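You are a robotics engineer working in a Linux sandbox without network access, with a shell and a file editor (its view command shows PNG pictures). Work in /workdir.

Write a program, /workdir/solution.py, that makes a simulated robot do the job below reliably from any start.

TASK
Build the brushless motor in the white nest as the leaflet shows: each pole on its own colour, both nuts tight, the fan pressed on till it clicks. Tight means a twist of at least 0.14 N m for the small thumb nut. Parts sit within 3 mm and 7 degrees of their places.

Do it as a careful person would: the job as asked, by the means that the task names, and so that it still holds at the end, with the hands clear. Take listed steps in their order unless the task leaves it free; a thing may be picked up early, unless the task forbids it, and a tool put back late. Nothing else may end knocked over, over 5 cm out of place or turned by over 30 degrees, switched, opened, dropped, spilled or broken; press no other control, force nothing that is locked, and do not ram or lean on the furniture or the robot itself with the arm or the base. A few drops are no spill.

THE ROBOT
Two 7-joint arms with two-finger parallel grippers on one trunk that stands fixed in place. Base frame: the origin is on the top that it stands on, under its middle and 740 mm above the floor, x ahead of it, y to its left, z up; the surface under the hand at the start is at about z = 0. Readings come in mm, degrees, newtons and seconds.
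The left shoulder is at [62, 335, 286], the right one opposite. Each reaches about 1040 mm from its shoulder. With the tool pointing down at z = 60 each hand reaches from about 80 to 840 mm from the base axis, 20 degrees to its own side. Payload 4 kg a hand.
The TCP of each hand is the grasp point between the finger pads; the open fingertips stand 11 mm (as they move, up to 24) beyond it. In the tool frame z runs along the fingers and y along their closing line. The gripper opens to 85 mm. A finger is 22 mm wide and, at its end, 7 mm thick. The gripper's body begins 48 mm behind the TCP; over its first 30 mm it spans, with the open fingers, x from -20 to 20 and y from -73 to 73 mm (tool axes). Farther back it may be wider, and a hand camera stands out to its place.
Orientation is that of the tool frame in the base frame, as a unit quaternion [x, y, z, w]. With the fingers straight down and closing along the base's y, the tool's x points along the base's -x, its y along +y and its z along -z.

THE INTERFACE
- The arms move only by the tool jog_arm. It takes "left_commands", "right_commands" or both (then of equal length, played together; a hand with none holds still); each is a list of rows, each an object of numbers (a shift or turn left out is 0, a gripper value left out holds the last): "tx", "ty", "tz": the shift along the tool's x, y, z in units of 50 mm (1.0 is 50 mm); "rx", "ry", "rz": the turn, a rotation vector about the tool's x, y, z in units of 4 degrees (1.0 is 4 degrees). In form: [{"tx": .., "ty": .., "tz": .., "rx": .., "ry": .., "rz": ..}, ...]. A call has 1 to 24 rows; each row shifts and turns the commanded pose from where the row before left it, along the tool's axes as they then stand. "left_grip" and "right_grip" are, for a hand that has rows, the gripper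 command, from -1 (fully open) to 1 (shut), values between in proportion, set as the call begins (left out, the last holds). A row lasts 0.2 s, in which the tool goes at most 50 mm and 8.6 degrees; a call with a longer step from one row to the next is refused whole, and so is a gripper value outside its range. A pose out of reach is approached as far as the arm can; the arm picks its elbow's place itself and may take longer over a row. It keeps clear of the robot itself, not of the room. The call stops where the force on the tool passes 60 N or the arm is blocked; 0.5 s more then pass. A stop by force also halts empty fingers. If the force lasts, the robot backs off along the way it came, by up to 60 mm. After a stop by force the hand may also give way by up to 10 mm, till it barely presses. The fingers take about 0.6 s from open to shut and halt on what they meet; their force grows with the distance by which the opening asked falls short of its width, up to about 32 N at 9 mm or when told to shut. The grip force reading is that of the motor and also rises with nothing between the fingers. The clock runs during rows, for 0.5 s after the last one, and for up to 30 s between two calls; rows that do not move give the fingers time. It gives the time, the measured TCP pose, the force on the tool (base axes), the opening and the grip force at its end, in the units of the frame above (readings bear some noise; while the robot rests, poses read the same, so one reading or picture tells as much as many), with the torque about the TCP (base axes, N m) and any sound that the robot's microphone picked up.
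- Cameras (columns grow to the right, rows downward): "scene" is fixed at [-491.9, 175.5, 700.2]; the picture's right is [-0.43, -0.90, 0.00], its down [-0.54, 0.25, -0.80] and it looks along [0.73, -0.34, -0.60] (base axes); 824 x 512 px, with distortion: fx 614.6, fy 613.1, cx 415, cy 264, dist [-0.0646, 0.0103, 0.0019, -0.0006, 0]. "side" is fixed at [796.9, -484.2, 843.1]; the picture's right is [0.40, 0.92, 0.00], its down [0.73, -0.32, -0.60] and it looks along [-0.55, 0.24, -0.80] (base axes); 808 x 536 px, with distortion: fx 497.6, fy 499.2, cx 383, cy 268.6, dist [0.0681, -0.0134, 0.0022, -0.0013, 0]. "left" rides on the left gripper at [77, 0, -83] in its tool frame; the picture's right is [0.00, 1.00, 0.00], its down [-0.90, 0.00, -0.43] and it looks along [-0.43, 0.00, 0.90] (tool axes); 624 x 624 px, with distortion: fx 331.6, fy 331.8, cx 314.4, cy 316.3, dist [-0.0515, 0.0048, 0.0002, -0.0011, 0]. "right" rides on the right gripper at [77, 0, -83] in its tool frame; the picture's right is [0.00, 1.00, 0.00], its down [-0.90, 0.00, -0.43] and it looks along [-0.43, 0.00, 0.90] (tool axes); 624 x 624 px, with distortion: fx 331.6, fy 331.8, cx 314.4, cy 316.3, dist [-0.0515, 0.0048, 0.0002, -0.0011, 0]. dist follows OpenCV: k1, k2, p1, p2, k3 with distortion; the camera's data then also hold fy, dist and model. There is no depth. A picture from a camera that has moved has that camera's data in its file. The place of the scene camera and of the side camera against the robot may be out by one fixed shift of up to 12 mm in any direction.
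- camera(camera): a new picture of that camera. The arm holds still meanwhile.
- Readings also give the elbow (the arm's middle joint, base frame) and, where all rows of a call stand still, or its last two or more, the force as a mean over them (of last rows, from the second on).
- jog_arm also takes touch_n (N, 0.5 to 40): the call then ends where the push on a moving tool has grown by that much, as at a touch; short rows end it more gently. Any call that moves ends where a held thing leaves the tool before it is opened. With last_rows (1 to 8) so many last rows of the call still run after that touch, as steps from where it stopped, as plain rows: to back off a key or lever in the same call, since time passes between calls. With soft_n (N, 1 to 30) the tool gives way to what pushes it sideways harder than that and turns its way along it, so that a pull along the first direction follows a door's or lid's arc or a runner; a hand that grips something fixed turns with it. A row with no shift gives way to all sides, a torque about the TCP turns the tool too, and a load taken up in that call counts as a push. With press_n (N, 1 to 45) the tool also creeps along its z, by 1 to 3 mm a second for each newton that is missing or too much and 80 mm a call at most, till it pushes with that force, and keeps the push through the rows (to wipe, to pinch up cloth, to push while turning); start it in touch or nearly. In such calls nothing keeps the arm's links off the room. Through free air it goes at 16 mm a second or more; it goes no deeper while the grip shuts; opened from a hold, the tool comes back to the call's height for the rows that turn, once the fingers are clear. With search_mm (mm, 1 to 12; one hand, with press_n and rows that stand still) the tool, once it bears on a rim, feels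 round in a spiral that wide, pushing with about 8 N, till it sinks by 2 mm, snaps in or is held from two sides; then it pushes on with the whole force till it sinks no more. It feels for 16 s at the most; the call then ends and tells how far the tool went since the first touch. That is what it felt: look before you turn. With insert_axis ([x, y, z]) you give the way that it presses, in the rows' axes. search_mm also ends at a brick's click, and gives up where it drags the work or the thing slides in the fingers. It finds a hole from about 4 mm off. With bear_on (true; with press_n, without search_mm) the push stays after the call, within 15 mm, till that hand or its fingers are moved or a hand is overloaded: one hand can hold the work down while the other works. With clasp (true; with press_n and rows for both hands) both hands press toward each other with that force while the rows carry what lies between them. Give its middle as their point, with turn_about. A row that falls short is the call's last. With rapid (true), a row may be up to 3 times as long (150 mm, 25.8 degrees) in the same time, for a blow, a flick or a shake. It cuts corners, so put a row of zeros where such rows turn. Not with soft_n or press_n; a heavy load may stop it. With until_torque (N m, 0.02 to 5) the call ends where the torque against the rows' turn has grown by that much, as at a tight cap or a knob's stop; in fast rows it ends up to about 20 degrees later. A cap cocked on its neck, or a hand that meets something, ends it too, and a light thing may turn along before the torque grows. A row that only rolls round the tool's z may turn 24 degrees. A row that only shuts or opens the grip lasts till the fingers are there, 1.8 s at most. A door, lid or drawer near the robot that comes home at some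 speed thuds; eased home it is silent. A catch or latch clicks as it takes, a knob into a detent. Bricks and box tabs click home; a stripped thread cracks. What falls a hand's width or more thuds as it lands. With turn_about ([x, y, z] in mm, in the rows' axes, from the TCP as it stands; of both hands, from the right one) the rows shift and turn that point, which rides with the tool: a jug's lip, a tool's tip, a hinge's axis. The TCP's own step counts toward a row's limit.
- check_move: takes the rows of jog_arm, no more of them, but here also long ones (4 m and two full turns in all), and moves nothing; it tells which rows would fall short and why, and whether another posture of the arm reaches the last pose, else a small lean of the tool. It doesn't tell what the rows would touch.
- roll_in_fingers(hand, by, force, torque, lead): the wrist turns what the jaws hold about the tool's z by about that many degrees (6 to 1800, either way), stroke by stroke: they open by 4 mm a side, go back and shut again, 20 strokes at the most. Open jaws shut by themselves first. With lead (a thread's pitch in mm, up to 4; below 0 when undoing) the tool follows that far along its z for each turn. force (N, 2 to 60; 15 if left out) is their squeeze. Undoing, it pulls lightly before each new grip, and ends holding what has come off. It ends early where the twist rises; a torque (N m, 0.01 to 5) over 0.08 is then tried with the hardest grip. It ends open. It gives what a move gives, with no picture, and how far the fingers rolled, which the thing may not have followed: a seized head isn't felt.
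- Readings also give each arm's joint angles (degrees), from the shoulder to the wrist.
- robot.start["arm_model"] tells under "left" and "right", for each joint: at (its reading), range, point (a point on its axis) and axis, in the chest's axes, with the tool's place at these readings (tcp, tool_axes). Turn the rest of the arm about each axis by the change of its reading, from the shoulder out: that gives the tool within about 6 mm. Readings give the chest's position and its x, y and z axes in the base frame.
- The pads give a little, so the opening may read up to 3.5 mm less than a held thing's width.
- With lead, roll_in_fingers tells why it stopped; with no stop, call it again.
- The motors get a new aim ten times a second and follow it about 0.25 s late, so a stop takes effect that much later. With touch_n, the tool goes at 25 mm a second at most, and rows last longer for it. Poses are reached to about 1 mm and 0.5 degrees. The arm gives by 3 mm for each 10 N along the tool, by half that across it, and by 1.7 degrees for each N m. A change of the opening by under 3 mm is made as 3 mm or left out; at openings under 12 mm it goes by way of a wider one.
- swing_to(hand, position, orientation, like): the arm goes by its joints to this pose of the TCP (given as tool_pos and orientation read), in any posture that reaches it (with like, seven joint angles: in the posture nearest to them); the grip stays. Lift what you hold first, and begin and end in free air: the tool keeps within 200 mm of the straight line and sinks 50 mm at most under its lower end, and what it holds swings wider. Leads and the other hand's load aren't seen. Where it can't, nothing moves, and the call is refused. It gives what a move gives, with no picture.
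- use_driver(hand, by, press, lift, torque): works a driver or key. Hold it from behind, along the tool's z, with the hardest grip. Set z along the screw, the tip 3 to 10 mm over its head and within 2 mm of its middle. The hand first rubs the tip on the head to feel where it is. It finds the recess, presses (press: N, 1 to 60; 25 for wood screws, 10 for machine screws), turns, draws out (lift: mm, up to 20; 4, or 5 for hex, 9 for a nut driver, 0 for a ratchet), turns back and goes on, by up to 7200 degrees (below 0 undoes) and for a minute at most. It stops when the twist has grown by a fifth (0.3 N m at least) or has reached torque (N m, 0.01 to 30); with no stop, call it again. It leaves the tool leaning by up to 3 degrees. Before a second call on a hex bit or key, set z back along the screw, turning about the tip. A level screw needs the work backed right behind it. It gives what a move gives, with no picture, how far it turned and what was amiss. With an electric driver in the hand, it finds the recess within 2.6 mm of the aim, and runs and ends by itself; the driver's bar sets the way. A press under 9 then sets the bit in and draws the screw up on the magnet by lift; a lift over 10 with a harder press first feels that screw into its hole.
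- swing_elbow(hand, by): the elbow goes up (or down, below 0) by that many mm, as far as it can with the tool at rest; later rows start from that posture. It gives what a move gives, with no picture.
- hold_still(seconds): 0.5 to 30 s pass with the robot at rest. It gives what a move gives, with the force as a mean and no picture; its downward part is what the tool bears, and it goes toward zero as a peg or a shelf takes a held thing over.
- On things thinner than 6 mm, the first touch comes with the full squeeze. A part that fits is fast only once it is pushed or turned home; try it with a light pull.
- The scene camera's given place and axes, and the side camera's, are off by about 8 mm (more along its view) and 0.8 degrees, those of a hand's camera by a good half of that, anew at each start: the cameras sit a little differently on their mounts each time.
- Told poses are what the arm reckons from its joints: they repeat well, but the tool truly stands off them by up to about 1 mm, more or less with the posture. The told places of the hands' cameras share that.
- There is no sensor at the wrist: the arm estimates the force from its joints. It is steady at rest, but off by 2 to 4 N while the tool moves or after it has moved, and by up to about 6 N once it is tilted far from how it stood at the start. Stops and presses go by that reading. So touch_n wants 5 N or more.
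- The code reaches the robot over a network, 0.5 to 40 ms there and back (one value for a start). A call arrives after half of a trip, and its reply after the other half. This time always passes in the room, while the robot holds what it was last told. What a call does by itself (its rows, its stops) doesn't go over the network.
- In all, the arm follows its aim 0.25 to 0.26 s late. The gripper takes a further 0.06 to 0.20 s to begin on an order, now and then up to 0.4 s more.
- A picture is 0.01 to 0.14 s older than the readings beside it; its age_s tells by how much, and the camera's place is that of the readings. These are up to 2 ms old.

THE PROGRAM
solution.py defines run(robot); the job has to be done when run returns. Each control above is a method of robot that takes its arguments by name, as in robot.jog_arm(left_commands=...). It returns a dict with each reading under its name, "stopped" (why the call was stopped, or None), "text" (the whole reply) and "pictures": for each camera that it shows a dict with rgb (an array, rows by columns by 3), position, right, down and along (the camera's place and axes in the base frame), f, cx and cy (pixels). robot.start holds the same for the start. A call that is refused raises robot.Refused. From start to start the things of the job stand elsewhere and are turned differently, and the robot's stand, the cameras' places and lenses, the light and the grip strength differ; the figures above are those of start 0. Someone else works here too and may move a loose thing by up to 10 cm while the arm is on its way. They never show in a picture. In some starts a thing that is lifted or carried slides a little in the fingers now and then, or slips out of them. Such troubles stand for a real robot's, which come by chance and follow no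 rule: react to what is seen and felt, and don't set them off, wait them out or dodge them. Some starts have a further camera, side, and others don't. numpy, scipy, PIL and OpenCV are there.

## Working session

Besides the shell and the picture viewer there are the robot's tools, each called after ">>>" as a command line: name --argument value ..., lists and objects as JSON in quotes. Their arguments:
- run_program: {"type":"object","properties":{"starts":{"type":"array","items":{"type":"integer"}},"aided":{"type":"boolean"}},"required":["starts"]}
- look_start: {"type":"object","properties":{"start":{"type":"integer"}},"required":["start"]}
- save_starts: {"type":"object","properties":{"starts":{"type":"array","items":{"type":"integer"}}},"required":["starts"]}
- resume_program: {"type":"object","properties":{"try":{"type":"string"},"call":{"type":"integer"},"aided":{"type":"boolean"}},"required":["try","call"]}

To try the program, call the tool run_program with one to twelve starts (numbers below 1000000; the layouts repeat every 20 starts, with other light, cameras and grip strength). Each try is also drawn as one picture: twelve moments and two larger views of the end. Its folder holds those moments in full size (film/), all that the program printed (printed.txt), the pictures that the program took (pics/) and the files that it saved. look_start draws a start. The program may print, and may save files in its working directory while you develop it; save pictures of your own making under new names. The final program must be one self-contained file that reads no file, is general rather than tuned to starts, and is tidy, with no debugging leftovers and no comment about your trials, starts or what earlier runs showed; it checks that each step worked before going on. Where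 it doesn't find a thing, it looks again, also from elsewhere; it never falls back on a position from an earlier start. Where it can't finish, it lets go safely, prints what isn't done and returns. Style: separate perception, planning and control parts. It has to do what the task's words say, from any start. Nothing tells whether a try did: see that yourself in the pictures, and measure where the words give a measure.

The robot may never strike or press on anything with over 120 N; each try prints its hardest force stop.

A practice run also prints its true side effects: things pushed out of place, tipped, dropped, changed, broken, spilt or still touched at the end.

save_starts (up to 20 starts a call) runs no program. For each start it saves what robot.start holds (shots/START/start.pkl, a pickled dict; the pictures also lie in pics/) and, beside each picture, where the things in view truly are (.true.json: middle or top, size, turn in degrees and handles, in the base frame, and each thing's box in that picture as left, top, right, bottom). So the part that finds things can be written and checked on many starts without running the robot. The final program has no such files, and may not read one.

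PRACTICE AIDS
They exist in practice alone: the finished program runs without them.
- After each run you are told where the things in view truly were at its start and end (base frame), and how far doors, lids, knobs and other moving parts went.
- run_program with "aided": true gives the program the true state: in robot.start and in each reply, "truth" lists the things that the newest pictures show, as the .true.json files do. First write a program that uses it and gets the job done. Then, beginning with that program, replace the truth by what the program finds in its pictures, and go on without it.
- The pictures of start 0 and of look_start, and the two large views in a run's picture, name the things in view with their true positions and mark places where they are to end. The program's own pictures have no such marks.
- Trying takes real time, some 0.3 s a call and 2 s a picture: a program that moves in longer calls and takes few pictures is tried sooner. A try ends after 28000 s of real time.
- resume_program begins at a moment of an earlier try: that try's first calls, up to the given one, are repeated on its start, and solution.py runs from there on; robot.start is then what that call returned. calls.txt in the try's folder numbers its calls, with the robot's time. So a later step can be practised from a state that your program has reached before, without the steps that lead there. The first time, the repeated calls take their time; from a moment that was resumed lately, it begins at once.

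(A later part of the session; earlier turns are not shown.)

```bash
cd /workdir && cat src/d_plan.py
```

```text
# ======================================================================================
# Planning: postures, clear ways, grips and free places
# ======================================================================================

class Kinematics:
    """One arm's joints, from the model that the robot tells at the start."""

    def __init__(self, start, side):
        model = start["arm_model"][side]
        chest = Pose(start["chest position"], squared_up(np.array(start["chest axes"]).T))
        self.sign = 1 if side == "left" else -1
        self.at = np.array(model["at"])
        self.limits = np.array(model["range"]) + vec(4, 4, 4, 10, 4, 4, 8)[:, None] * (1, -1)
        self.limits[3, 1] += 6
        self.points = chest @ model["point"]
        self.axes = np.array(model["axis"]) @ chest.R.T
        self.axes /= norm(self.axes)[:, None]
        self.tool = chest @ Pose(model["tcp"], squared_up(np.array(model["tool_axes"]).T))
        self.shoulder = vec(*self.points[0, :2], self.points[1, 2])
        self.lengths = norm(np.diff([*self.points[1::2], self.tool.p], axis=0))
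        self.shunned = []           # postures to which no way was found

    def forward(self, joints):
        """The tool pose, and a point on each joint's axis with that axis."""
        link, points, axes = Pose(), [], []
        for point, axis, turn in zip(self.points, self.axes, joints - self.at):
            points.append(link @ point)
            axes.append(link.R @ axis)
            link = link @ Pose().turned(rot(*(axis * turn)), point)
        return link @ self.tool, np.array(points), np.array(axes)

    def posture(self, tool):
        """Joint angles with the elbow on top and off all limits, or None where there are none."""
        upper, fore, hand = self.lengths
        wrist = tool.p - hand * tool.R[:, 2] - self.shoulder
        span = norm(wrist)
        if not upper - fore < span < upper + fore:
            return None
        lift = np.arccos((upper ** 2 + span ** 2 - fore ** 2) / (2 * upper * span))
        bend = np.arccos((span ** 2 - upper ** 2 - fore ** 2) / (2 * upper * fore))
        joints = np.degrees(vec(-self.sign * np.arctan2(wrist[1], wrist[0]), np.arccos(wrist[2] / span) - lift,
                                0, bend, 0, 0, 0))
        straight, _, axes = self.forward(joints)
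        lean = np.cross(straight.R[:, 2], tool.R[:, 2])
        joints[4] = wrap(np.degrees(np.arctan2(lean @ np.cross(axes[4], axes[5]), lean @ axes[5])), 180)
        straight, _, axes = self.forward(joints)
        joints[5] = np.degrees(np.arctan2(lean @ axes[5], straight.R[:, 2] @ tool.R[:, 2]))
        bent, _, axes = self.forward(joints)
        joints[6] = rotvec(tool.R @ bent.R.T) @ axes[6]
        return self.posture_near(tool, joints, vec(1, 1, 0.05, 1, 1, 1, 1))

    def posture_near(self, tool, joints, mobility=np.ones(7)):
        """The posture for a pose that the arm comes to from the given one."""
        for _ in range(15):
            now, points, axes = self.forward(joints)
            error = np.r_[tool.p - now.p, 300 * np.radians(rotvec(tool.R @ now.R.T))]
            if norm(error) < 1:
                joints = wrap(joints)
                return joints if np.all((self.limits[:, 0] < joints) & (joints < self.limits[:, 1])) else None
            slope = np.r_[np.cross(axes, now.p - points).T, 300 * axes.T] * mobility
            change = mobility * np.degrees(slope.T @ np.linalg.solve(slope @ slope.T + 25 * np.eye(6), error))
            joints = joints + change * min(1, 25 / np.abs(change).max())
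        return None

    def strain(self, joints):
        """A cost for postures near the limits, where the arm moves less truly."""
        beyond = np.maximum(vec(joints[3] - 132, 35 - joints[3], abs(joints[5]) - 100, abs(joints[6]) - 150), 0)
        return beyond @ (1, 0.3, 0.6, 0.3)

    def can_use(self, joints):
        return joints is not None and all(np.abs(joints - other).max() > 15 for other in self.shunned)


HAND_BODY = np.concatenate([
    loft((-48, -20, 20, -30, 30), (-70, -32, 32, -42, 42), (-100, -38, 38, -42, 42), step=10),
    loft((-83, 58, 98, -16, 16), (-116, 38, 98, -16, 16), step=10),
    loft((-135, 30, 80, -48, 48), (-172, 30, 80, -48, 48), step=12),
    *(circle(46, z, n=20) for z in range(-110, -300, -15))])
ARM_RADIUS = 52.0


@functools.cache
def hand_shape(opening):
    """Points on the fingers and on the rest of the hand, in the tool frame."""
    tip, half = fingertip(opening), opening / 2
    pad = loft((tip, -6, 6, half, half + 7), (tip - 1.5, -9.6, 9.6, half, half + 7),
               (tip - 5, -11, 11, half, half + 7), (tip - 38, -11, 11, half, half + 7), step=6)
    bone = loft((tip - 6, -7.5, 7.5, half + 7, half + 13.5), (tip - 38, -7.5, 7.5, half + 7, half + 13.5))
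    wide = 68 + opening / 11
    links = loft((tip - 39, -16, 16, half + 2, half + 33), (tip - 52, -20, 20, half, half + 40),
                 (-62, -20, 20, 10, wide), (-90, -20, 20, 10, wide - 8))
    finger = np.r_[pad, bone]
    return np.r_[finger, finger * (1, -1, 1)], np.r_[links, links * (1, -1, 1), HAND_BODY]


class Sweeper:
    """Tells how near an arm, its hand and the load in it come to the obstacles."""

    def __init__(self, arm, obstacles, opening, load=np.zeros((0, 3))):
        self.arm, self.obstacles = arm, obstacles
        self.shape = np.concatenate([*hand_shape(round(opening)), load])
        self.centres = np.array([b.pose @ (0, 0, (b.z0 + b.z1) / 2) for b in obstacles])
        self.sizes = np.array([np.hypot(norm(b.half) + b.radius, (b.z1 - b.z0) / 2) for b in obstacles])

    def gap(self, points, radius=0.0):
        """The least distance of balls round these points from the obstacles, up to 60 mm."""
        outside = np.maximum(np.maximum(points.min(0) - self.centres, self.centres - points.max(0)), 0)
        near = np.nonzero(norm(outside) - self.sizes - radius < 60)[0]
        return min([60.0, *(self.obstacles[k].distance(points).min() - radius for k in near)])

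    def at_pose(self, tool):
        return self.gap(tool @ self.shape)

    def at_posture(self, joints):
        tool, points, _ = self.arm.forward(joints)
        links = np.r_[np.linspace(points[2], points[3], 5), np.linspace(points[3], points[5], 9)]
        hand = tool @ self.shape
        return min(self.gap(hand), self.gap(links, ARM_RADIUS), hand[:, 2].min())

    def along_line(self, start, end):
        count = int(norm(end.p - start.p) / 12) + 2
        return min(self.at_pose(Pose(p, start.R)) for p in np.linspace(start.p, end.p, count))

    def swing_is_clear(self, start, end):
        """Whether a move by the joints keeps its distance, as far as its ends let it."""
        margin = np.clip(min(self.at_posture(start), self.at_posture(end)) - 4, 6, 24)
        count = int(np.max(np.abs(end - start) * (1, 1, 1, 0.7, 0.4, 0.5, 0.2)) / 2.5) + 2
        shares = sorted(np.linspace(0, 1, count), key=lambda share: abs(share - 0.5))
        return all(self.at_posture(start + share * (end - start)) >= margin for share in shares)


def swing_time(start, end):
    return 1.5 + np.abs(end - start).max() / 20


def split_swing(arm, start, goal, end):
    """Cuts a swing into legs so nearly straight that the robot takes them by the joints alone."""
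    for count in itertools.count(1):
        postures = np.linspace(start, end, 2 * count + 1)
        poses = [arm.forward(joints)[0] for joints in postures]
        places = np.array([pose.p for pose in poses])
        bulges = places[1::2] - (places[:-2:2] + places[2::2]) / 2
        if norm(bulges).max() < 120 and bulges[:, 2].min() > -25:
            return [*zip(poses[2:-1:2], postures[2:-1:2]), (goal, end)]


def plan_way(sweeper, here, joints, goal):
    """The quickest clear way to a pose, as legs (pose, posture); straight legs have no posture."""
    arm = sweeper.arm
    last = arm.posture(goal)
    if last is None or sweeper.at_pose(goal) < 1.5:
        return None

    def stops_over(pose, solve):
        margin = min(sweeper.at_pose(pose) - 1, 6)
        for away in (UP, -pose.R[:, 2])[:1 + (pose.tilt < 165)]:
            for length in (30, 60, 100, 150, 220):
                stop = pose.shifted(length * away)
                posture = solve(stop)
                if posture is None or sweeper.along_line(pose, stop) < margin:
                    break
                yield stop, posture, 1 + length / 100

    starts = [(here, joints, 0.0), *stops_over(here, lambda pose: arm.posture_near(pose, joints))]
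    ends = [(goal, last, 0.0), *stops_over(goal, arm.posture)]
    vias = []
    for pose, radius, z in itertools.product((here, goal), (170, 260, 400), (260, 380)):
        via = pointing_down(arm.shoulder + radius * heading(bearing_of(pose.p - arm.shoulder)), pose.yaw).at_height(z)
        if z >= min(here.p[2], goal.p[2]):
            vias.append((via, arm.posture(via), None))
    for posture, lift in itertools.product((joints, last), (12, 25, 45)):
        lifted = posture - vec(0, lift, 0, 0, 0, 0, 0)
        vias.append((arm.forward(lifted)[0], lifted, None))
    vias = [via for via in vias if via[1] is not None and sweeper.at_posture(via[1]) > 24]
    stops = starts + vias + ends
    queue = [(stop[2], (k,)) for k, stop in enumerate(starts)]
    heapq.heapify(queue)
    reached = set()
    while queue:
        time, way = heapq.heappop(queue)
        posture = stops[way[-1]][1]
        if way[-1] in reached or (len(way) > 1 and not sweeper.swing_is_clear(stops[way[-2]][1], posture)):
            continue
        reached.add(way[-1])
        if way[-1] >= len(starts) + len(vias):
            legs = [(stops[way[0]][0], None)] * (way[0] > 0) + [stops[k][:2] for k in way[1:]]
            return legs + [(goal, None)] * (legs[-1][0] is not goal)
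        for k in range(len(starts), len(stops)):
            heapq.heappush(queue, (time + swing_time(posture, stops[k][1]) + (stops[k][2] or 0), (*way, k)))
    return None


PAD_DEPTH = 6.0             # from a fingertip to the point of the pad that a pinch names
PITCHES = (0, 10, -10, 20, -20, 30, -30, 40, 50, 60, 70)


class Grip:
    """One way to take a thing: a pinch, the side the camera is on, and the tool's pitch.

    The fingers open by `spare` more than the pinch and keep `lift` above the thing's floor.
    """

    def __init__(self, pinch, side, pitch, spare=16.0, lift=1.0):
        self.pinch, self.side, self.pitch, self.lift = pinch, side, pitch, lift
        self.opening = min(pinch.width + spare, 85)

    def tool(self, thing):
        yaw = bearing_of(thing.pose.R @ self.pinch.axis) + 90 * self.side + self.pinch.skew
        tool = pointing_down(thing.pose @ self.pinch.centre, yaw, self.pitch)
        tool = tool @ Pose((0, 0, PAD_DEPTH - fingertip(self.pinch.width)))
        lowest = (tool @ hand_shape(round(self.pinch.width))[0])[:, 2].min()
        return tool.raised(max(0, thing.bottom + self.lift - lowest))

    def approach(self, thing):
        """The pose from which the hand looks at the thing and then goes straight to it."""
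        tool = self.tool(thing)
        return tool @ Pose((0, 0, (tool.inv @ thing.points)[:, 2].min() - fingertip(self.opening) - 35))

    def held(self, thing, tool):
        """The thing in the frame of a tool that has closed on it."""
        pose = tool.inv @ thing.pose
        centre, axis = pose @ self.pinch.centre, pose.R @ self.pinch.axis
        lean = np.cross(axis * np.sign(axis[1]), (0, 1, 0))
        lean *= np.degrees(np.arcsin(norm(lean))) / max(norm(lean), 1e-9)
        return Thing(thing.kind, pose.turned(rot(*lean), centre).shifted(-centre * (0, 1, 0)))

    def tighter(self, thing):
        """The same grip for a cramped place."""
        if self.pinch.skew:
            return
        yield Grip(self.pinch, self.side, self.pitch, 7)
        if 8 < (thing.pose @ self.pinch.centre)[2] - thing.bottom < 11.6:
            yield Grip(self.pinch, self.side, self.pitch, 7, 5.6)


def grips_on(thing, pinches, pitches):
    """The grips whose fingers close about level."""
    return [Grip(pinch, side, pitch) for pinch in pinches for side in (1, -1) for pitch in pitches
            if abs((thing.pose.R @ pinch.axis)[2]) < 0.62]


def rate_grip(scene, arm, thing, grip):
    """(how awkward it is, the posture for it, the grip as the place allows it); or None."""
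    tool, approach = grip.tool(thing), grip.approach(thing)
    postures = list(itertools.takewhile(arm.can_use, map(arm.posture, (tool, approach, tool.raised(30)))))
    if len(postures) < 3 or np.ptp(postures, axis=0)[6] > 40:
        return None
    obstacles = scene.obstacles(arm, without=[thing])
    for penalty, grip in enumerate((grip, *grip.tighter(thing))):
        tool = grip.tool(thing)
        fingers, body = (tool @ points for points in hand_shape(round(grip.opening)))
        sweeper = Sweeper(arm, obstacles, grip.opening)
        if min(distance_to(thing.blocks, body).min(), body[:, 2].min() - 2) < 3 or sweeper.at_pose(tool) < 1.5:
            continue
        gap = min(sweeper.along_line(tool, approach), sweeper.at_posture(postures[1]),
                  Sweeper(arm, obstacles, grip.pinch.width).along_line(tool, tool.raised(30)))
        if gap >= 1.5:
            sight = sweeper.gap(np.linspace(approach @ CAMERA_PLACE, thing.middle, 25)[:-3])
            unknown = np.mean((fingers[:, 2] < 10) & ~grid_at(scene.bare, fingers))
            return (sum(map(arm.strain, postures[:2])) + abs(grip.pitch) / 5 + 2 * max(0, 10 - gap) + 6 * penalty + abs(grip.pinch.skew) / 2
                    + 0.7 * max(0, 12 - sight) + 40 * unknown), postures[1], grip
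    return None


class Seat:
    """Where a part ends, in the nest's frame.

    Coming down, it may first touch `entry` above that, and it must come to within `play` of it.
    A seat that is `late` is filled after the others of its step.
    """

    def __init__(self, kind, p, entry, play=2.8, yaw=0.0, late=False):
        self.kind, self.pose, self.entry, self.play, self.late = kind, upright(p, yaw), entry, play, late

    def poses(self, nest):
        return [nest @ self.pose @ upright((0, 0, 0), yaw) for yaw in range(0, 360, self.kind.period)]

    def adjoins(self, other):
        """Whether both are the seats of poles, and next to each other."""
        return {self.kind, other.kind} <= set(POLES.values()) and 1 < norm(self.pose.p - other.pose.p) < 25


def leaflet_steps(pockets):
    """The seats of each step of the leaflet, for a front flange with pockets of these colours."""
    poles = [Seat(POLES[pockets[k % 3]], POLE_RADIUS * heading(angle) + 40 * UP, 36, 3.4, angle, late=k % 2 == 0)
             for k, angle in enumerate(range(30, 360, 60))]
    nuts = [Seat(NUT, (x, 0, 98), 7, 5.6) for x in (STUD_X, -STUD_X)]
    return [[Seat(FRONT_FLANGE, (0, 0, NEST_TOP), 6)], poles, [Seat(ROTOR, (0, 0, 14), 62)],
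            [Seat(RING, (0, 0, 72), 42)], [Seat(HOUSING, (0, 0, 40), 44)], [Seat(BEARING, (0, 0, 86.5), 27.5, 25.2)],
            [Seat(REAR_FLANGE, (0, 0, 89), 25)], nuts, [Seat(FAN, (0, 0, 104), 10, 5)]]


def hover_pose(scene, held, pose):
    """The tool pose from which a held part goes straight down to `pose`."""
    points = pose @ held.kind.points
    top = max([0.0, *(block.points[:, 2].max() for block in scene.obstacles()
                      if block.z1 < 150 and block.distance((points * (1, 1, 0) + block.points[-1] * UP)).min() < 25)])
    return (pose @ held.pose.inv).raised(max(top - points[:, 2].min(), 0) + 15)


def put_cost(scene, arm, held, pose, opening, least_gap=8.0):
    """How awkward it is to bring a held part to a pose, with the posture above it; or None."""
    tool, hover = pose @ held.pose.inv, hover_pose(scene, held, pose)
    postures = [arm.posture(tool), arm.posture(hover)]
    if not all(map(arm.can_use, postures)) or abs(postures[0][6] - postures[1][6]) > 40:
        return None
    sweeper = Sweeper(arm, scene.obstacles(arm, without=scene.built if held.kind in (*POLES.values(), BEARING) else ()), opening)
    gap = min(sweeper.along_line(tool, hover), sweeper.at_posture(postures[1]))
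    if gap < least_gap:
        return None
    return sum(map(arm.strain, postures)) + 2 * max(0, least_gap + 6 - gap), postures[1]


class Plan:
    """One carry: a hand takes a thing by a grip and brings it to a pose, in its seat or at a stop on the way."""

    def __init__(self, cost, hand, thing, grip, pose, seat=None):
        self.cost, self.hand, self.thing, self.grip, self.pose, self.seat = cost, hand, thing, grip, pose, seat


def cheapest(plans):
    return min(plans, key=lambda plan: plan.cost, default=None)


def rated_grips(scene, hand, thing, grips):
    """(cost, posture, grip, the thing as held) for the grips that can be done, cheapest first."""
    rated = []
    for cost, posture, grip in filter(None, (rate_grip(scene, hand.arm, thing, grip) for grip in grips)):
        rated.append((cost + swing_time(hand.joints, posture) / 3, posture, grip, grip.held(thing, grip.tool(thing))))
    return sorted(rated, key=lambda item: item[0])


def plans_to_seat(scene, hand, thing, seat):
    """The ways to bring a part to its seat in one carry."""
    if not thing.stands and thing.kind is not ROTOR:
        return
    ends = {}
    for cost, posture, grip, held in rated_grips(scene, hand, thing, grips_on(thing, thing.kind.holds, (0,) if thing.stands else PITCHES)):
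        for pose in seat.poses(scene.nest):
            tool = pose @ held.pose.inv
            key = tuple(np.round(tool.R, 1).ravel())
            if key not in ends:
                ends[key] = put_cost(scene, hand.arm, held, pose, grip.pinch.width + 6, least_gap=0.5)
            if ends[key] is not None:
                yield Plan(cost + ends[key][0] + swing_time(posture, ends[key][1]) / 1.5, hand, thing, grip, pose, seat)


def free_places(scene, arm, thing, count=8):
    """A few places on the bare mat with room round them, in easy reach and near the thing."""
    room = CELL * ndimage.distance_transform_edt(ndimage.binary_closing(scene.bare))
    places = grid_places()[::10, ::10].reshape(-1, 3)
    room = np.minimum(grid_at(room, places), distance_to(scene.obstacles(arm, without=[thing]), places + 5 * UP))
    room -= norm(thing.points - thing.middle).max()
    reach = norm(places[:, :2] - arm.shoulder[:2])
    costs = (norm(places - thing.middle) + norm(places - scene.nest.p)) / 60 + np.maximum(70 - room, 0) / 4
    costs[(room < 22) | (reach < 290) | (reach > 640)] = np.inf
    for _ in range(count):
        k = costs.argmin()
        if np.isfinite(costs[k]):
            yield places[k], costs[k]
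            costs[norm(places - places[k]) < 70] = np.inf


def plans_to_stop(scene, hand, thing, tilt):
    """The ways to set a part down on a free place, in a rough order of their cost.

    It is let go tilted so far from upright, or else as it lies.
    """
    def stance_in(grip):
        held = grip.held(thing, grip.tool(thing))
        for R in [thing.pose.R] if tilt is None else [rot(*(turn * grip.pinch.axis)) for turn in (tilt, -tilt)]:
            tool = thing.kind.resting(R) @ held.pose.inv
            if tool.R[2, 2] < -0.3 and abs(tool.R[2, 1]) < 0.62 and (tool @ hand_shape(round(grip.opening))[1])[:, 2].min() > 5:
                return thing.kind.resting(R)
        return None

    rated = rated_grips(scene, hand, thing, filter(stance_in, grips_on(thing, thing.kind.pinches, PITCHES)))
    stops = itertools.product([item for item in rated if stance_in(item[2])][:4], free_places(scene, hand.arm, thing))
    for (cost, posture, grip, held), (place, place_cost) in sorted(stops, key=lambda stop: stop[0][0] + stop[1][1]):
        plans, stance = [], stance_in(grip)
        for yaw in range(0, 360, 30):
            pose = upright(place, yaw) @ stance
            end = put_cost(scene.with_moved(thing, None), hand.arm, held, pose, grip.opening)
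            if end is not None:
                plans.append(Plan(cost + place_cost + end[0] + swing_time(posture, end[1]) / 1.5, hand, thing, grip, pose))
        yield from sorted(plans, key=lambda plan: plan.cost)[:5 if thing.kind.period > 30 or stance.tilt > 80 else 1]


def landing(kind, pose):
    """Where a part comes to rest that is let go in this pose: a leaning one falls onto its foot."""
    if not 6 < pose.tilt < 80:
        return pose
    points, lean = pose @ kind.points, np.cross(pose.R[:, 2], UP)
    edge = points[points[:, 2] < points[:, 2].min() + 0.5].mean(0)
    return pose.turned(rot(*(pose.tilt * lean / norm(lean))), edge).at_height(edge[2])


def plan_aside(scene, hand):
    """A pose on a free place at which a hand can set down what it holds, or None."""
    thing = Thing(hand.load.kind, hand.pose @ hand.load.pose)
    stance = min(thing.kind.stances, key=lambda stance: norm(stance.R[2] - thing.pose.R[2]))
    ends = []
    for (place, cost), yaw in itertools.product(free_places(scene, hand.arm, thing), range(0, 360, 30)):
        end = put_cost(scene, hand.arm, hand.load, upright(place, yaw) @ stance, hand.opening + 12)
        if end is not None:
            ends.append((cost + end[0] + swing_time(hand.joints, end[1]), upright(place, yaw) @ stance))
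    sweeper = Sweeper(hand.arm, scene.obstacles(hand.arm), hand.opening, hand.load.points)
    return next((pose for _, pose in sorted(ends, key=lambda end: end[0])
                 if plan_way(sweeper, hand.pose, hand.joints, hover_pose(scene, hand.load, pose))), None)


def plans_by_stops(scene, hands, thing, seat, stops):
    """The first carries of the ways that bring a part to its seat with so many stops."""
    for hand in hands:
        if stops == 0:
            yield from plans_to_seat(scene, hand, thing, seat)
            continue
        tilts = (None,) if stops > 1 or thing.kind is ROTOR else (0,) if thing.pose.tilt < 100 else (45, 65)
        plans = itertools.chain.from_iterable(plans_to_stop(scene, hand, thing, tilt) for tilt in tilts)
        found = 0
        for plan in itertools.islice(plans, 15):
            later = scene.with_moved(thing, landing(thing.kind, plan.pose))
            rest = cheapest(itertools.islice(plans_by_stops(later, hands, later.loose[-1], seat, stops - 1), 3 if stops > 1 else 999))
            if rest is not None:
                plan.cost += rest.cost
                yield plan
                found += 1
                if found == 3:
                    break


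def ways_are_clear(scene, plan):
    """Whether the hand can come to the thing and carry it off; if not, the more cramped end is shunned."""
    hand, arm, grip = plan.hand, plan.hand.arm, plan.grip
    approach, tool = grip.approach(plan.thing), grip.tool(plan.thing)
    if not plan_way(Sweeper(arm, scene.obstacles(arm), grip.opening), hand.pose, hand.joints, approach):
        arm.shunned.append(arm.posture(approach))
        return False
    scene, held = scene.with_moved(plan.thing, None), grip.held(plan.thing, tool)
    sweeper = Sweeper(arm, scene.obstacles(arm), grip.pinch.width, held.points)
    lifted, hover = tool.raised(30), hover_pose(scene, held, plan.pose)
    if not plan_way(sweeper, lifted, arm.posture(lifted), hover):
        arm.shunned.append(min(arm.posture(lifted), arm.posture(hover), key=sweeper.at_posture))
        return False
    return True


def plan_carry(scene, hands, busy, seats):
    """The next carry towards filling one of these seats; a change of hands costs a little."""
    for stops in range(3):
        for _ in range(12):
            plans = [plan for seat in seats for thing in scene.loose if thing.kind is seat.kind
                     for plan in plans_by_stops(scene, hands, thing, seat, stops)]
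            if not plans:
                break
            plan = min(plans, key=lambda plan: plan.cost + 8 * (plan.hand is not busy))
            if ways_are_clear(scene, plan):
                return plan
    return None
```

```bash
cd /workdir && cat dev/dbg.py && cat src/c_search.py
```

```text
from core import *
import pickle, glob, os
np.set_printoptions(precision=2, suppress=True, linewidth=200)
def log(*a):
    with open('log.txt', 'a') as f: print(*a, file=f)
def fmt(P): return f"{P.p} yaw {wrap(P.yaw):.1f} tilt {min(P.tilt,180-P.tilt):.2f}"
def draw(v, items, centre=None, size=160, sc=3, g=0.75, label=''):
    """items: [(model, pose)]"""
    c = items[0][1] @ [0, 0, 10] if centre is None else np.array(centre, float)
    u = np.round(v.project(c) - size // 2).astype(int)
    im = cv2.warpAffine(v.rgb, np.array([[sc, 0, -sc * u[0]], [0, sc, -sc * u[1]]], float), (int(size * sc),) * 2, flags=cv2.INTER_CUBIC)
    im = (255 * (im / 255.) ** g).astype(np.uint8)
    for model, pose in items:
        for o in model:
            P, n = o.samples(v, pose, 2.0); px = v.project(pose @ P); ok = mask_at(v.clear, px)
            for p in (px[ok] - u) * sc: cv2.circle(im, tuple(np.round(p * 16).astype(int)), 12, (255, 0, 255), -1, cv2.LINE_AA, 4)
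    im = np.ascontiguousarray(im[::-1, ::-1])
    cv2.putText(im, label, (3, 14), 0, 0.5, (255, 255, 0), 1)
    return im
def tile(ims, cols):
    h = max(i.shape[0] for i in ims); w = max(i.shape[1] for i in ims)
    ims = [cv2.copyMakeBorder(i, 0, h - i.shape[0], 0, w - i.shape[1], 0) for i in ims]
    while len(ims) % cols: ims.append(np.zeros_like(ims[0]))
    return np.vstack([np.hstack(ims[i:i + cols]) for i in range(0, len(ims), cols)])
def save(ims, cols, name='/workdir/tmp/a.png'): cv2.imwrite(name, tile(list(ims), min(cols, len(ims)))[..., ::-1])
def rundir(run): return sorted(glob.glob(f'/workdir/runs/{run}*'))[0]
class Counter:
    """wraps the robot: counts calls"""
    def __init__(s, robot, n=0): s.r, s.n, s.start, s.Refused, s.truth = robot, n, robot.start, robot.Refused, robot.start.get('truth')
    def __getattr__(s, name):
        f = getattr(s.r, name)
        def call(**k):
            s.n += 1
            r = f(**k)
            if r.get('truth'): s.truth = r['truth']
            return r
        return call
    def tr(s, name): return [(t['centre'], t['yaw'], t['tilt']) for t in s.truth if name in t['name']]
def residuals(model, items, reach=2.5):
    """items: [(view, pose, hiders)] -> per outline: n, share found, median offset mm, share within .9px"""
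    out = []
    for k, o in enumerate(model):
        offs, n, near = [], 0, 0
        for v, pose, *hid in items:
            P, N, E, c = match_outlines([o], pose, v, reach, hid[0] if hid else (), 1.5); n += c
            if len(P):
                W = pose @ P; e = np.sum((E - v.project(W)) * N, 1); near += np.sum(abs(e) < .9)
                offs += list(e * ((v.camera.inv @ W)[:, 2] / v.lens[0, 0]))
        if n: out.append(f'{k}: n{n} f{len(offs)/n:.2f} ok{near/n:.2f} {np.median(offs) if offs else 0:+.2f}')
    return ' | '.join(out)
# ======================================================================================
# Perception: finding things on the bench
# ======================================================================================

CELL, LEVEL = 2.0, 4.0      # the grid over the bench: the width of a cell, the step in height
CORNER, GRID = vec(-330, -760), (21, 560, 760)


def cell_places(cells):
    return np.c_[CORNER + CELL * np.asarray(cells), np.zeros(len(cells))]


def grid_at(grid, points):
    return mask_at(grid.T, (points[..., :2] - CORNER) / CELL)


@functools.cache
def grid_places():
    return cell_places(np.argwhere(np.ones(GRID[1:]))).reshape(*GRID[1:], 3)


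class Evidence:
    """The colours that some views show at each point of the grid."""

    def __init__(self, views, hiders):
        self.volumes = [self.cast(view, hiders) for view in views]
        self.seen = self.count(255)

    @staticmethod
    def cast(view, hiders):
        paints = view.paints * (view.clear & ~view.covered_by(hiders, 2))
        to_camera = view.camera.inv
        near = norm(grid_places() - view.camera.p * (1, 1, 0)) < 1.4 * view.camera.p[2]
        levels = []
        for level in range(GRID[0]):
            plane = np.c_[CELL * to_camera.R[:, 1::-1], to_camera @ (*CORNER, level * LEVEL)]
            maps = cv2.initUndistortRectifyMap(view.lens, view.dist, np.linalg.inv(plane), np.eye(3), GRID[:0:-1], cv2.CV_32FC1)
            levels.append(cv2.remap(paints, *maps, cv2.INTER_NEAREST) * near)
        return np.array(levels)

    def count(self, paint):
        return sum((volume & paint > 0).view(np.uint8) for volume in self.volumes)

    def share(self, paint):
        """For each point, the share of the views that show one of these colours there."""
        return (self.count(paint) + np.float32(0.1)) / (self.seen + np.float32(0.25))


@functools.cache
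def patches_of(kind, stance):
    """How a thing looks from above: (paint, whether it shows or is absent, points), surest point first."""
    thing = Thing(kind, stance)
    reach = norm(thing.points[:, :2]).max() + 8
    points = np.moveaxis(np.mgrid[-reach:reach:1.5, -reach:reach:1.5, 0.5:thing.points[:, 2].max():1], 0, -1)
    tops = np.array([np.max((block.distance(points) < 0) * (points[..., 2] + 0.5), -1) for block in thing.blocks])
    outside, nearest = ndimage.distance_transform_edt(tops.max(0) == 0, 1.5, return_indices=True)
    paints = np.array([block.paint for block in thing.blocks])[tops.argmax(0)][tuple(nearest)]
    points = np.dstack([points[:, :, 0, :2], tops.max(0)[tuple(nearest)]])
    patches = []
    for paint in dict.fromkeys(block.paint for block in thing.blocks if block.paint):
        depth = ndimage.distance_transform_edt((paints == paint) & (outside == 0), 1.5)
        around = (paints == paint) & (3.5 < outside) & (outside < 7)
        for shows, area in ((True, depth > np.clip(depth.max() - 0.1, 0, 2)), (False, around)):
            order = np.argsort(-depth[area], kind="stable")
            if len(order) > 3 and np.count_nonzero(depth) > 20:
                patches.append((paint, shows, points[area][order[::len(order) // 40 + 1]]))
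    return patches


def match_colours(evidence, kind, stance, allowed, floor):
    """The few places where the colours best fit a thing in this stance, as (score, pose)."""
    patches = patches_of(kind, stance)
    period = kind.period if stance is kind.stances[0] else 360
    reach = norm(Thing(kind, stance).points[:, :2]).max()
    shares = {paint: evidence.share(paint) for paint in {paint for paint, _, _ in patches}}
    first_paint, _, (first_point, *_) = patches[0]
    levels = np.minimum(floor + round(first_point[2] / LEVEL), GRID[0] - 1)
    anchors = np.argwhere(allowed & (np.take_along_axis(shares[first_paint], levels[None], 0)[0] > 0.4))
    matches = []
    for yaw in np.arange(0, period, np.degrees(3.5 / reach)):
        offsets = [np.round(points @ rot(z=yaw).T / (CELL, CELL, LEVEL)).astype(int) for _, _, points in patches]
        cells, scores = anchors - offsets[0][0, :2], np.ones(len(anchors))
        for (paint, shows, _), offset in zip(patches, offsets):
            places = np.ravel_multi_index((floor[tuple(cells.T)], *cells.T), GRID)
            share = shares[paint].take(places[:, None] + offset @ (GRID[2], 1, GRID[1] * GRID[2]), mode="clip").mean(1)
            share = share if shows else 1 - share
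            cells, scores = cells[share > 0.35], (scores * share ** (2 / len(patches)))[share > 0.35]
        matches.append(np.c_[cells, np.full(len(cells), yaw), scores])
    matches, found = np.concatenate(matches), []
    while len(matches) and len(found) < kind.count + 3:
        *cell, yaw, score = matches[matches[:, 3].argmax()]
        found.append((score, upright(cell_places([cell])[0], yaw) @ stance))
        matches = matches[CELL * norm(matches[:, :2] - cell) > reach]
    return found


def look_alikes(thing):
    """The poses in which a thing has about the same rough shape as in its present one."""
    kind, axis = thing.kind, thing.pose.R[:, 2]
    place = thing.middle * (1, 1, 0) + thing.bottom * UP
    poses = []
    for stance in kind.stances:
        on_end = abs(stance.R[2, 2]) > 0.7
        if on_end and (abs(axis[2]) > 0.7 or kind is NUT):
            poses += [upright(place, thing.pose.yaw + turn) @ stance for turn in range(0, max(kind.period, 180), 180)]
        elif not on_end and abs(axis[2]) <= 0.7:
            poses += [upright(place, bearing_of(axis) + turn) @ stance for turn in range(0, 360, 45 if kind is NUT else 180)]
    return poses


def fit_thing(thing, views, hiders, reaches, doubt):
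    """The best fit among a thing's look-alikes; an upside-down one must be better by the factor `doubt`."""
    middle = (0, 0, thing.kind.height / 2)
    views = [view for view in views if mask_at(view.clear, view.project(thing.points)).any()]
    fits = [fit_pose(thing.kind.model, pose, views, (6, 6, 0.3, 0, 0, 15), reaches, middle, hiders=hiders)
            for pose in look_alikes(thing) if views]
    return max(fits, key=lambda fit: fit.score ** 2.5 * fit.length / (doubt if fit.pose.tilt > 170 else 1),
               default=Fit(thing.pose, 0.0, 0.0))


def true_to_tabs(kind, pose, view):
    """A part's pose; that of the connection ring is turned as its twelve copper tabs show."""
    if kind is not RING or pose.tilt > 20:
        return pose
    angles = np.arange(0, 360, 1.5)
    pixels = view.project(pose @ np.array([[r * heading(a) + 11 * UP for a in angles] for r in (18, 19.5, 21)]))
    light = LIGHT(view.colours(pixels)).mean(0)
    board = ndimage.median_filter(light, 21, mode="wrap")
    marks = np.minimum(np.abs(light - board), 25) * mask_at(view.clear, pixels).all(0)
    return pose @ upright((0, 0, 0), np.degrees(np.angle(marks @ np.exp(12j * np.radians(angles)))) / 12)


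def pocket_colours(flange, views):
    """The colours of the front flange's pockets, counted round from a stud; opposite ones are alike."""
    votes = np.zeros((3, 3))
    for view, pocket in itertools.product(views, range(6)):
        floor = [r * heading(60 * pocket + angle) + 8.2 * UP for r in (16, 18, 20) for angle in (20, 30, 40)]
        pixels = view.project(flange.pose @ floor)
        paints = mask_at(view.paints, pixels)[mask_at(view.clear, pixels)]
        votes[pocket % 3] += [np.sum(paints == paint) for paint in PAINTS.values()]
    order = max(itertools.permutations(range(3)), key=lambda order: votes[range(3), order].sum())
    return [list(PAINTS)[k] for k in order]


def displacement(kind, pose, other):
    """How far apart a part's top outlines lie at two poses, where they lie farthest."""
    return max(norm(pose @ outline.solid - other @ outline.solid).max() for outline in kind.top)


def shows_in_place(kind, pose, view):
    """Whether one view from above leaves no doubt that a part sits at this pose."""
    fit = fit_pose(kind.top, pose, [view], (2, 2, 0.3, 0, 0, 3))
    return fit.score > 0.5 and displacement(kind, pose, true_to_tabs(kind, fit.pose, view)) < 2.2


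def find_over(kind, pose, height, views):
    """The pose of a part that sits at this pose, askew on it or up to `height` above it; or None."""
    starts = [pose.raised(rise) for rise in np.arange(0, height + 3, 5)]
    for start, way in itertools.product(starts[:2], map(heading, range(0, 360, 90))):
        starts += [start @ Pose(5 * way), *(start @ Pose(R=rot(*(lean * way))) for lean in (15, 27))]
    fits = [fit_pose(kind.top, start, views, (3, 3, 3, 3, 3, 5), (8, 5, 3, 2), kind.top[0].solid.mean(0)) for start in starts]
    fit = max(fits, key=lambda fit: fit.score)
    return true_to_tabs(kind, fit.pose, views[0]) if fit.score > 0.5 else None


def find_fixture(kind, views, evidence):
    """The (score, pose) of a thing that is fixed on the mat."""
    anywhere = np.pad(np.ones(np.subtract(GRID[1:], 120), bool), 60)
    found = [(0.0, None)]
    for score, pose in match_colours(evidence, kind, kind.stances[0], anywhere, np.zeros(GRID[1:], int)):
        fit = fit_pose(kind.model, pose, views, reaches=(4, 3, 2, 2))
        found.append((score * fit.score, fit.pose))
    return max(found, key=lambda item: item[0])


def find_leaflet(views, evidence, nest):
    """The leaflet's pose, from the long edge that the big pale patch on the mat turns to the nest."""
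    covered = (evidence.count(GREEN)[0] == 0) & (evidence.count(GREY)[0] > 0) | (evidence.seen[0] == 0)
    covered = cv2.morphologyEx(covered.astype(np.uint8), cv2.MORPH_CLOSE, disc(4))
    covered = cv2.morphologyEx(covered, cv2.MORPH_OPEN, disc(34))
    fits = []
    for contour in cv2.findContours(covered, cv2.RETR_LIST, cv2.CHAIN_APPROX_SIMPLE)[0]:
        corners = cell_places(cv2.approxPolyDP(contour, 8, True)[:, 0, ::-1])
        for a, b in zip(corners, np.roll(corners, 1, 0)):
            across = np.cross(b - a, UP)
            if 250 < norm(across) < 450 and norm((a + b) / 2 - nest.p) < 450:
                pose = upright((a + b) / 2, bearing_of(across * np.sign(across @ (a - nest.p))))
                fits.append(fit_pose(LEAFLET.model, pose, views, (20, 30, 0, 0, 0, 5), (20, 12, 8, 6), step=5))
    return max(fits, key=lambda fit: fit.score).pose if fits else None


def find_bins(evidence):
    """Blocks for the green and blue bins at the back of the bench."""
    bins = (2 * evidence.count(DEEP_GREEN | BLUE)[0] > evidence.count(GREEN)[0]).view(np.uint8)
    bins = cv2.morphologyEx(cv2.morphologyEx(bins, cv2.MORPH_CLOSE, disc(6)), cv2.MORPH_OPEN, disc(15))
    boxes = [cv2.minAreaRect(cell_places(contour[:, 0, ::-1])[:, :2].astype(np.float32))
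             for contour in cv2.findContours(bins, cv2.RETR_EXTERNAL, cv2.CHAIN_APPROX_SIMPLE)[0]]
    return [Block(5, 0, 80, half=np.divide(size, 2), pose=upright((*middle, 0), yaw)) for middle, size, yaw in boxes]


class Scene:
    """What is known of the bench."""

    def __init__(self, shoulders):
        self.shoulders = shoulders
        self.nest = self.leaflet = self.tray = self.stand = self.bare = None
        self.bins, self.loose = [], []
        self.seated = {}            # for each seat that is filled, the part in it

    @property
    def built(self):
        return list(self.seated.values())

    def fixtures(self):
        placed = ((NEST, self.nest), (LEAFLET, self.leaflet), (TRAY, self.tray), (STAND, self.stand))
        return [Thing(kind, pose) for kind, pose in placed if pose is not None]

    def obstacles(self, arm=None, without=()):
        blocks = MAST_BLOCKS + self.bins
        for shoulder in self.shoulders:
            blocks.append(Block(58, 0, 340, pose=Pose(shoulder * (1, 1, 0))))
            if arm is not None and norm(shoulder - arm.shoulder) > 1:
                blocks.append(Block(74, 150, 780, pose=Pose(shoulder * (1, 1, 0))))
        if self.bare is None and self.nest is not None:
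            blocks += [Block(40, 0, 106, pose=self.nest.shifted(115 * heading(angle))) for angle in range(0, 360, 30)]
        things = self.fixtures() + self.loose + self.built
        return blocks + [block for thing in things if thing not in without for block in thing.blocks]

    def with_moved(self, thing, pose):
        """The scene as it would be with a loose thing at another pose, or without it."""
        scene = copy.copy(self)
        scene.loose = [other for other in self.loose if other is not thing] + [Thing(thing.kind, pose)] * (pose is not None)
        return scene

    def hiders(self):
        """The solids that are known to hide parts of the bench."""
        columns = [Block(50, 0, 340, pose=Pose(shoulder * (1, 1, 0))) for shoulder in self.shoulders]
        things = [thing for thing in self.fixtures() if thing.kind is LEAFLET] + self.built
        return [block.points for block in MAST_BLOCKS + columns] + [solid for thing in things for solid in thing.solids]

    def floor(self, points):
        """The height of the mat, the tray or the nest under these points."""
        ground = points * (1, 1, 0) + UP
        return np.max([block.z1 * (block.distance(ground) < 0) for thing in self.fixtures() if thing.kind in (NEST, TRAY)
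                       for block in thing.blocks], 0)

    def on_floor(self, thing):
        return Thing(thing.kind, thing.pose.raised(self.floor(thing.middle) - thing.bottom))

    def in_front(self, thing, view):
        """The solids of other things that may hide a part of this one in a view."""
        rays = np.linspace(thing.points[::3], view.camera.p, 60)[2:].reshape(-1, 3)
        others = [other for other in self.fixtures() + self.loose + self.built if other is not thing]
        return [block.points for other in others for block in other.blocks if block.distance(rays).min() < -0.5]

    def nest_in(self, views, guess, *loads):
        """The nest's pose as views from above it show it, past a load and what is built."""
        hiders = [solid for thing in (*loads, *self.built) for solid in thing.solids]
        fit = fit_pose(NEST.model, guess, views, (3, 3, 0.3, 0, 0, 1), hiders=hiders)
        return fit.pose if fit.score > 0.6 and fit.length > 60 else guess

    def find_nest_and_leaflet(self, views, keep_nest=False):
        """Finds these two; the views need not agree well with each other."""
        self.leaflet = None
        hiders = self.hiders()
        if not keep_nest:
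            score, nest = max((find_fixture(NEST, [view], Evidence([view], hiders)) for view in views), key=lambda item: item[0])
            self.nest = nest if score > 0.3 else None
        if self.nest is not None:
            self.leaflet = find_leaflet(views, Evidence(views, hiders), self.nest)

    def find_parts(self, views, astray):
        """Finds the bare mat and the loose parts, which may be those `astray` on the motor; tells the missing kinds."""
        hiders = self.hiders()
        evidence = Evidence(views, hiders)
        if self.bare is None or self.stand is None:
            self.tray, self.stand = (pose if score > 0.2 else None for score, pose in
                                     (find_fixture(kind, views, evidence) for kind in (TRAY, STAND)))
        self.bins = find_bins(evidence)
        bare = evidence.count(GREEN)[0] > 0
        floor = np.round(self.floor(grid_places()) / LEVEL).astype(int)
        bulky = cv2.morphologyEx((~bare & (floor == 0)).view(np.uint8), cv2.MORPH_OPEN, disc(32))
        regions = ndimage.label(np.pad(bulky[40:-40, 40:-40] == 0, 40))[0]
        bench = regions == np.bincount(regions[regions > 0]).argmax()
        self.bare = bare & bench
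        missing = {kind: kind.count - sum(thing.kind is kind for thing in self.built) for kind in KINDS}
        guesses = [(0.8, thing) for thing in self.loose]
        if self.stand and missing[ROTOR]:
            guesses.append((0.8, Thing(ROTOR, self.stand.raised(STAND_TOP))))
        for kind in filter(missing.get, KINDS):
            for stance in [stance for stance in kind.stances[kind is ROTOR:2] if stance.tilt < 170]:
                guesses += [(score, self.on_floor(Thing(kind, pose)))
                            for score, pose in match_colours(evidence, kind, stance, bench, floor) if score > 0.3]
        found = [(0.4, thing) for thing in astray]
        for score, thing in guesses:
            fit = fit_thing(thing, views, hiders, (5, 3, 2, 2), doubt=2.5)
            if fit.score < 0.5 < (wider := fit_thing(thing, views, hiders, (18, 12, 8, 5, 3, 2), doubt=2.5)).score:
                fit = wider
            score *= fit.score * (1 if fit.pose.tilt < 6 else 0.85)
            if self.built and norm(fit.pose.p[:2] - self.nest.p[:2]) < 45:
                score = min(score, 0.3)
            found.append((score, Thing(thing.kind, fit.pose)))
        self.loose = []
        for score, thing in sorted(found, key=lambda item: (item[1].kind is not FRONT_FLANGE, -item[0])):
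            if score > 0.2 and missing[thing.kind] and not any(thing.overlaps(other) for other in self.loose):
                missing[thing.kind] -= 1
                self.loose.append(thing)
        return list(filter(missing.get, KINDS))
```

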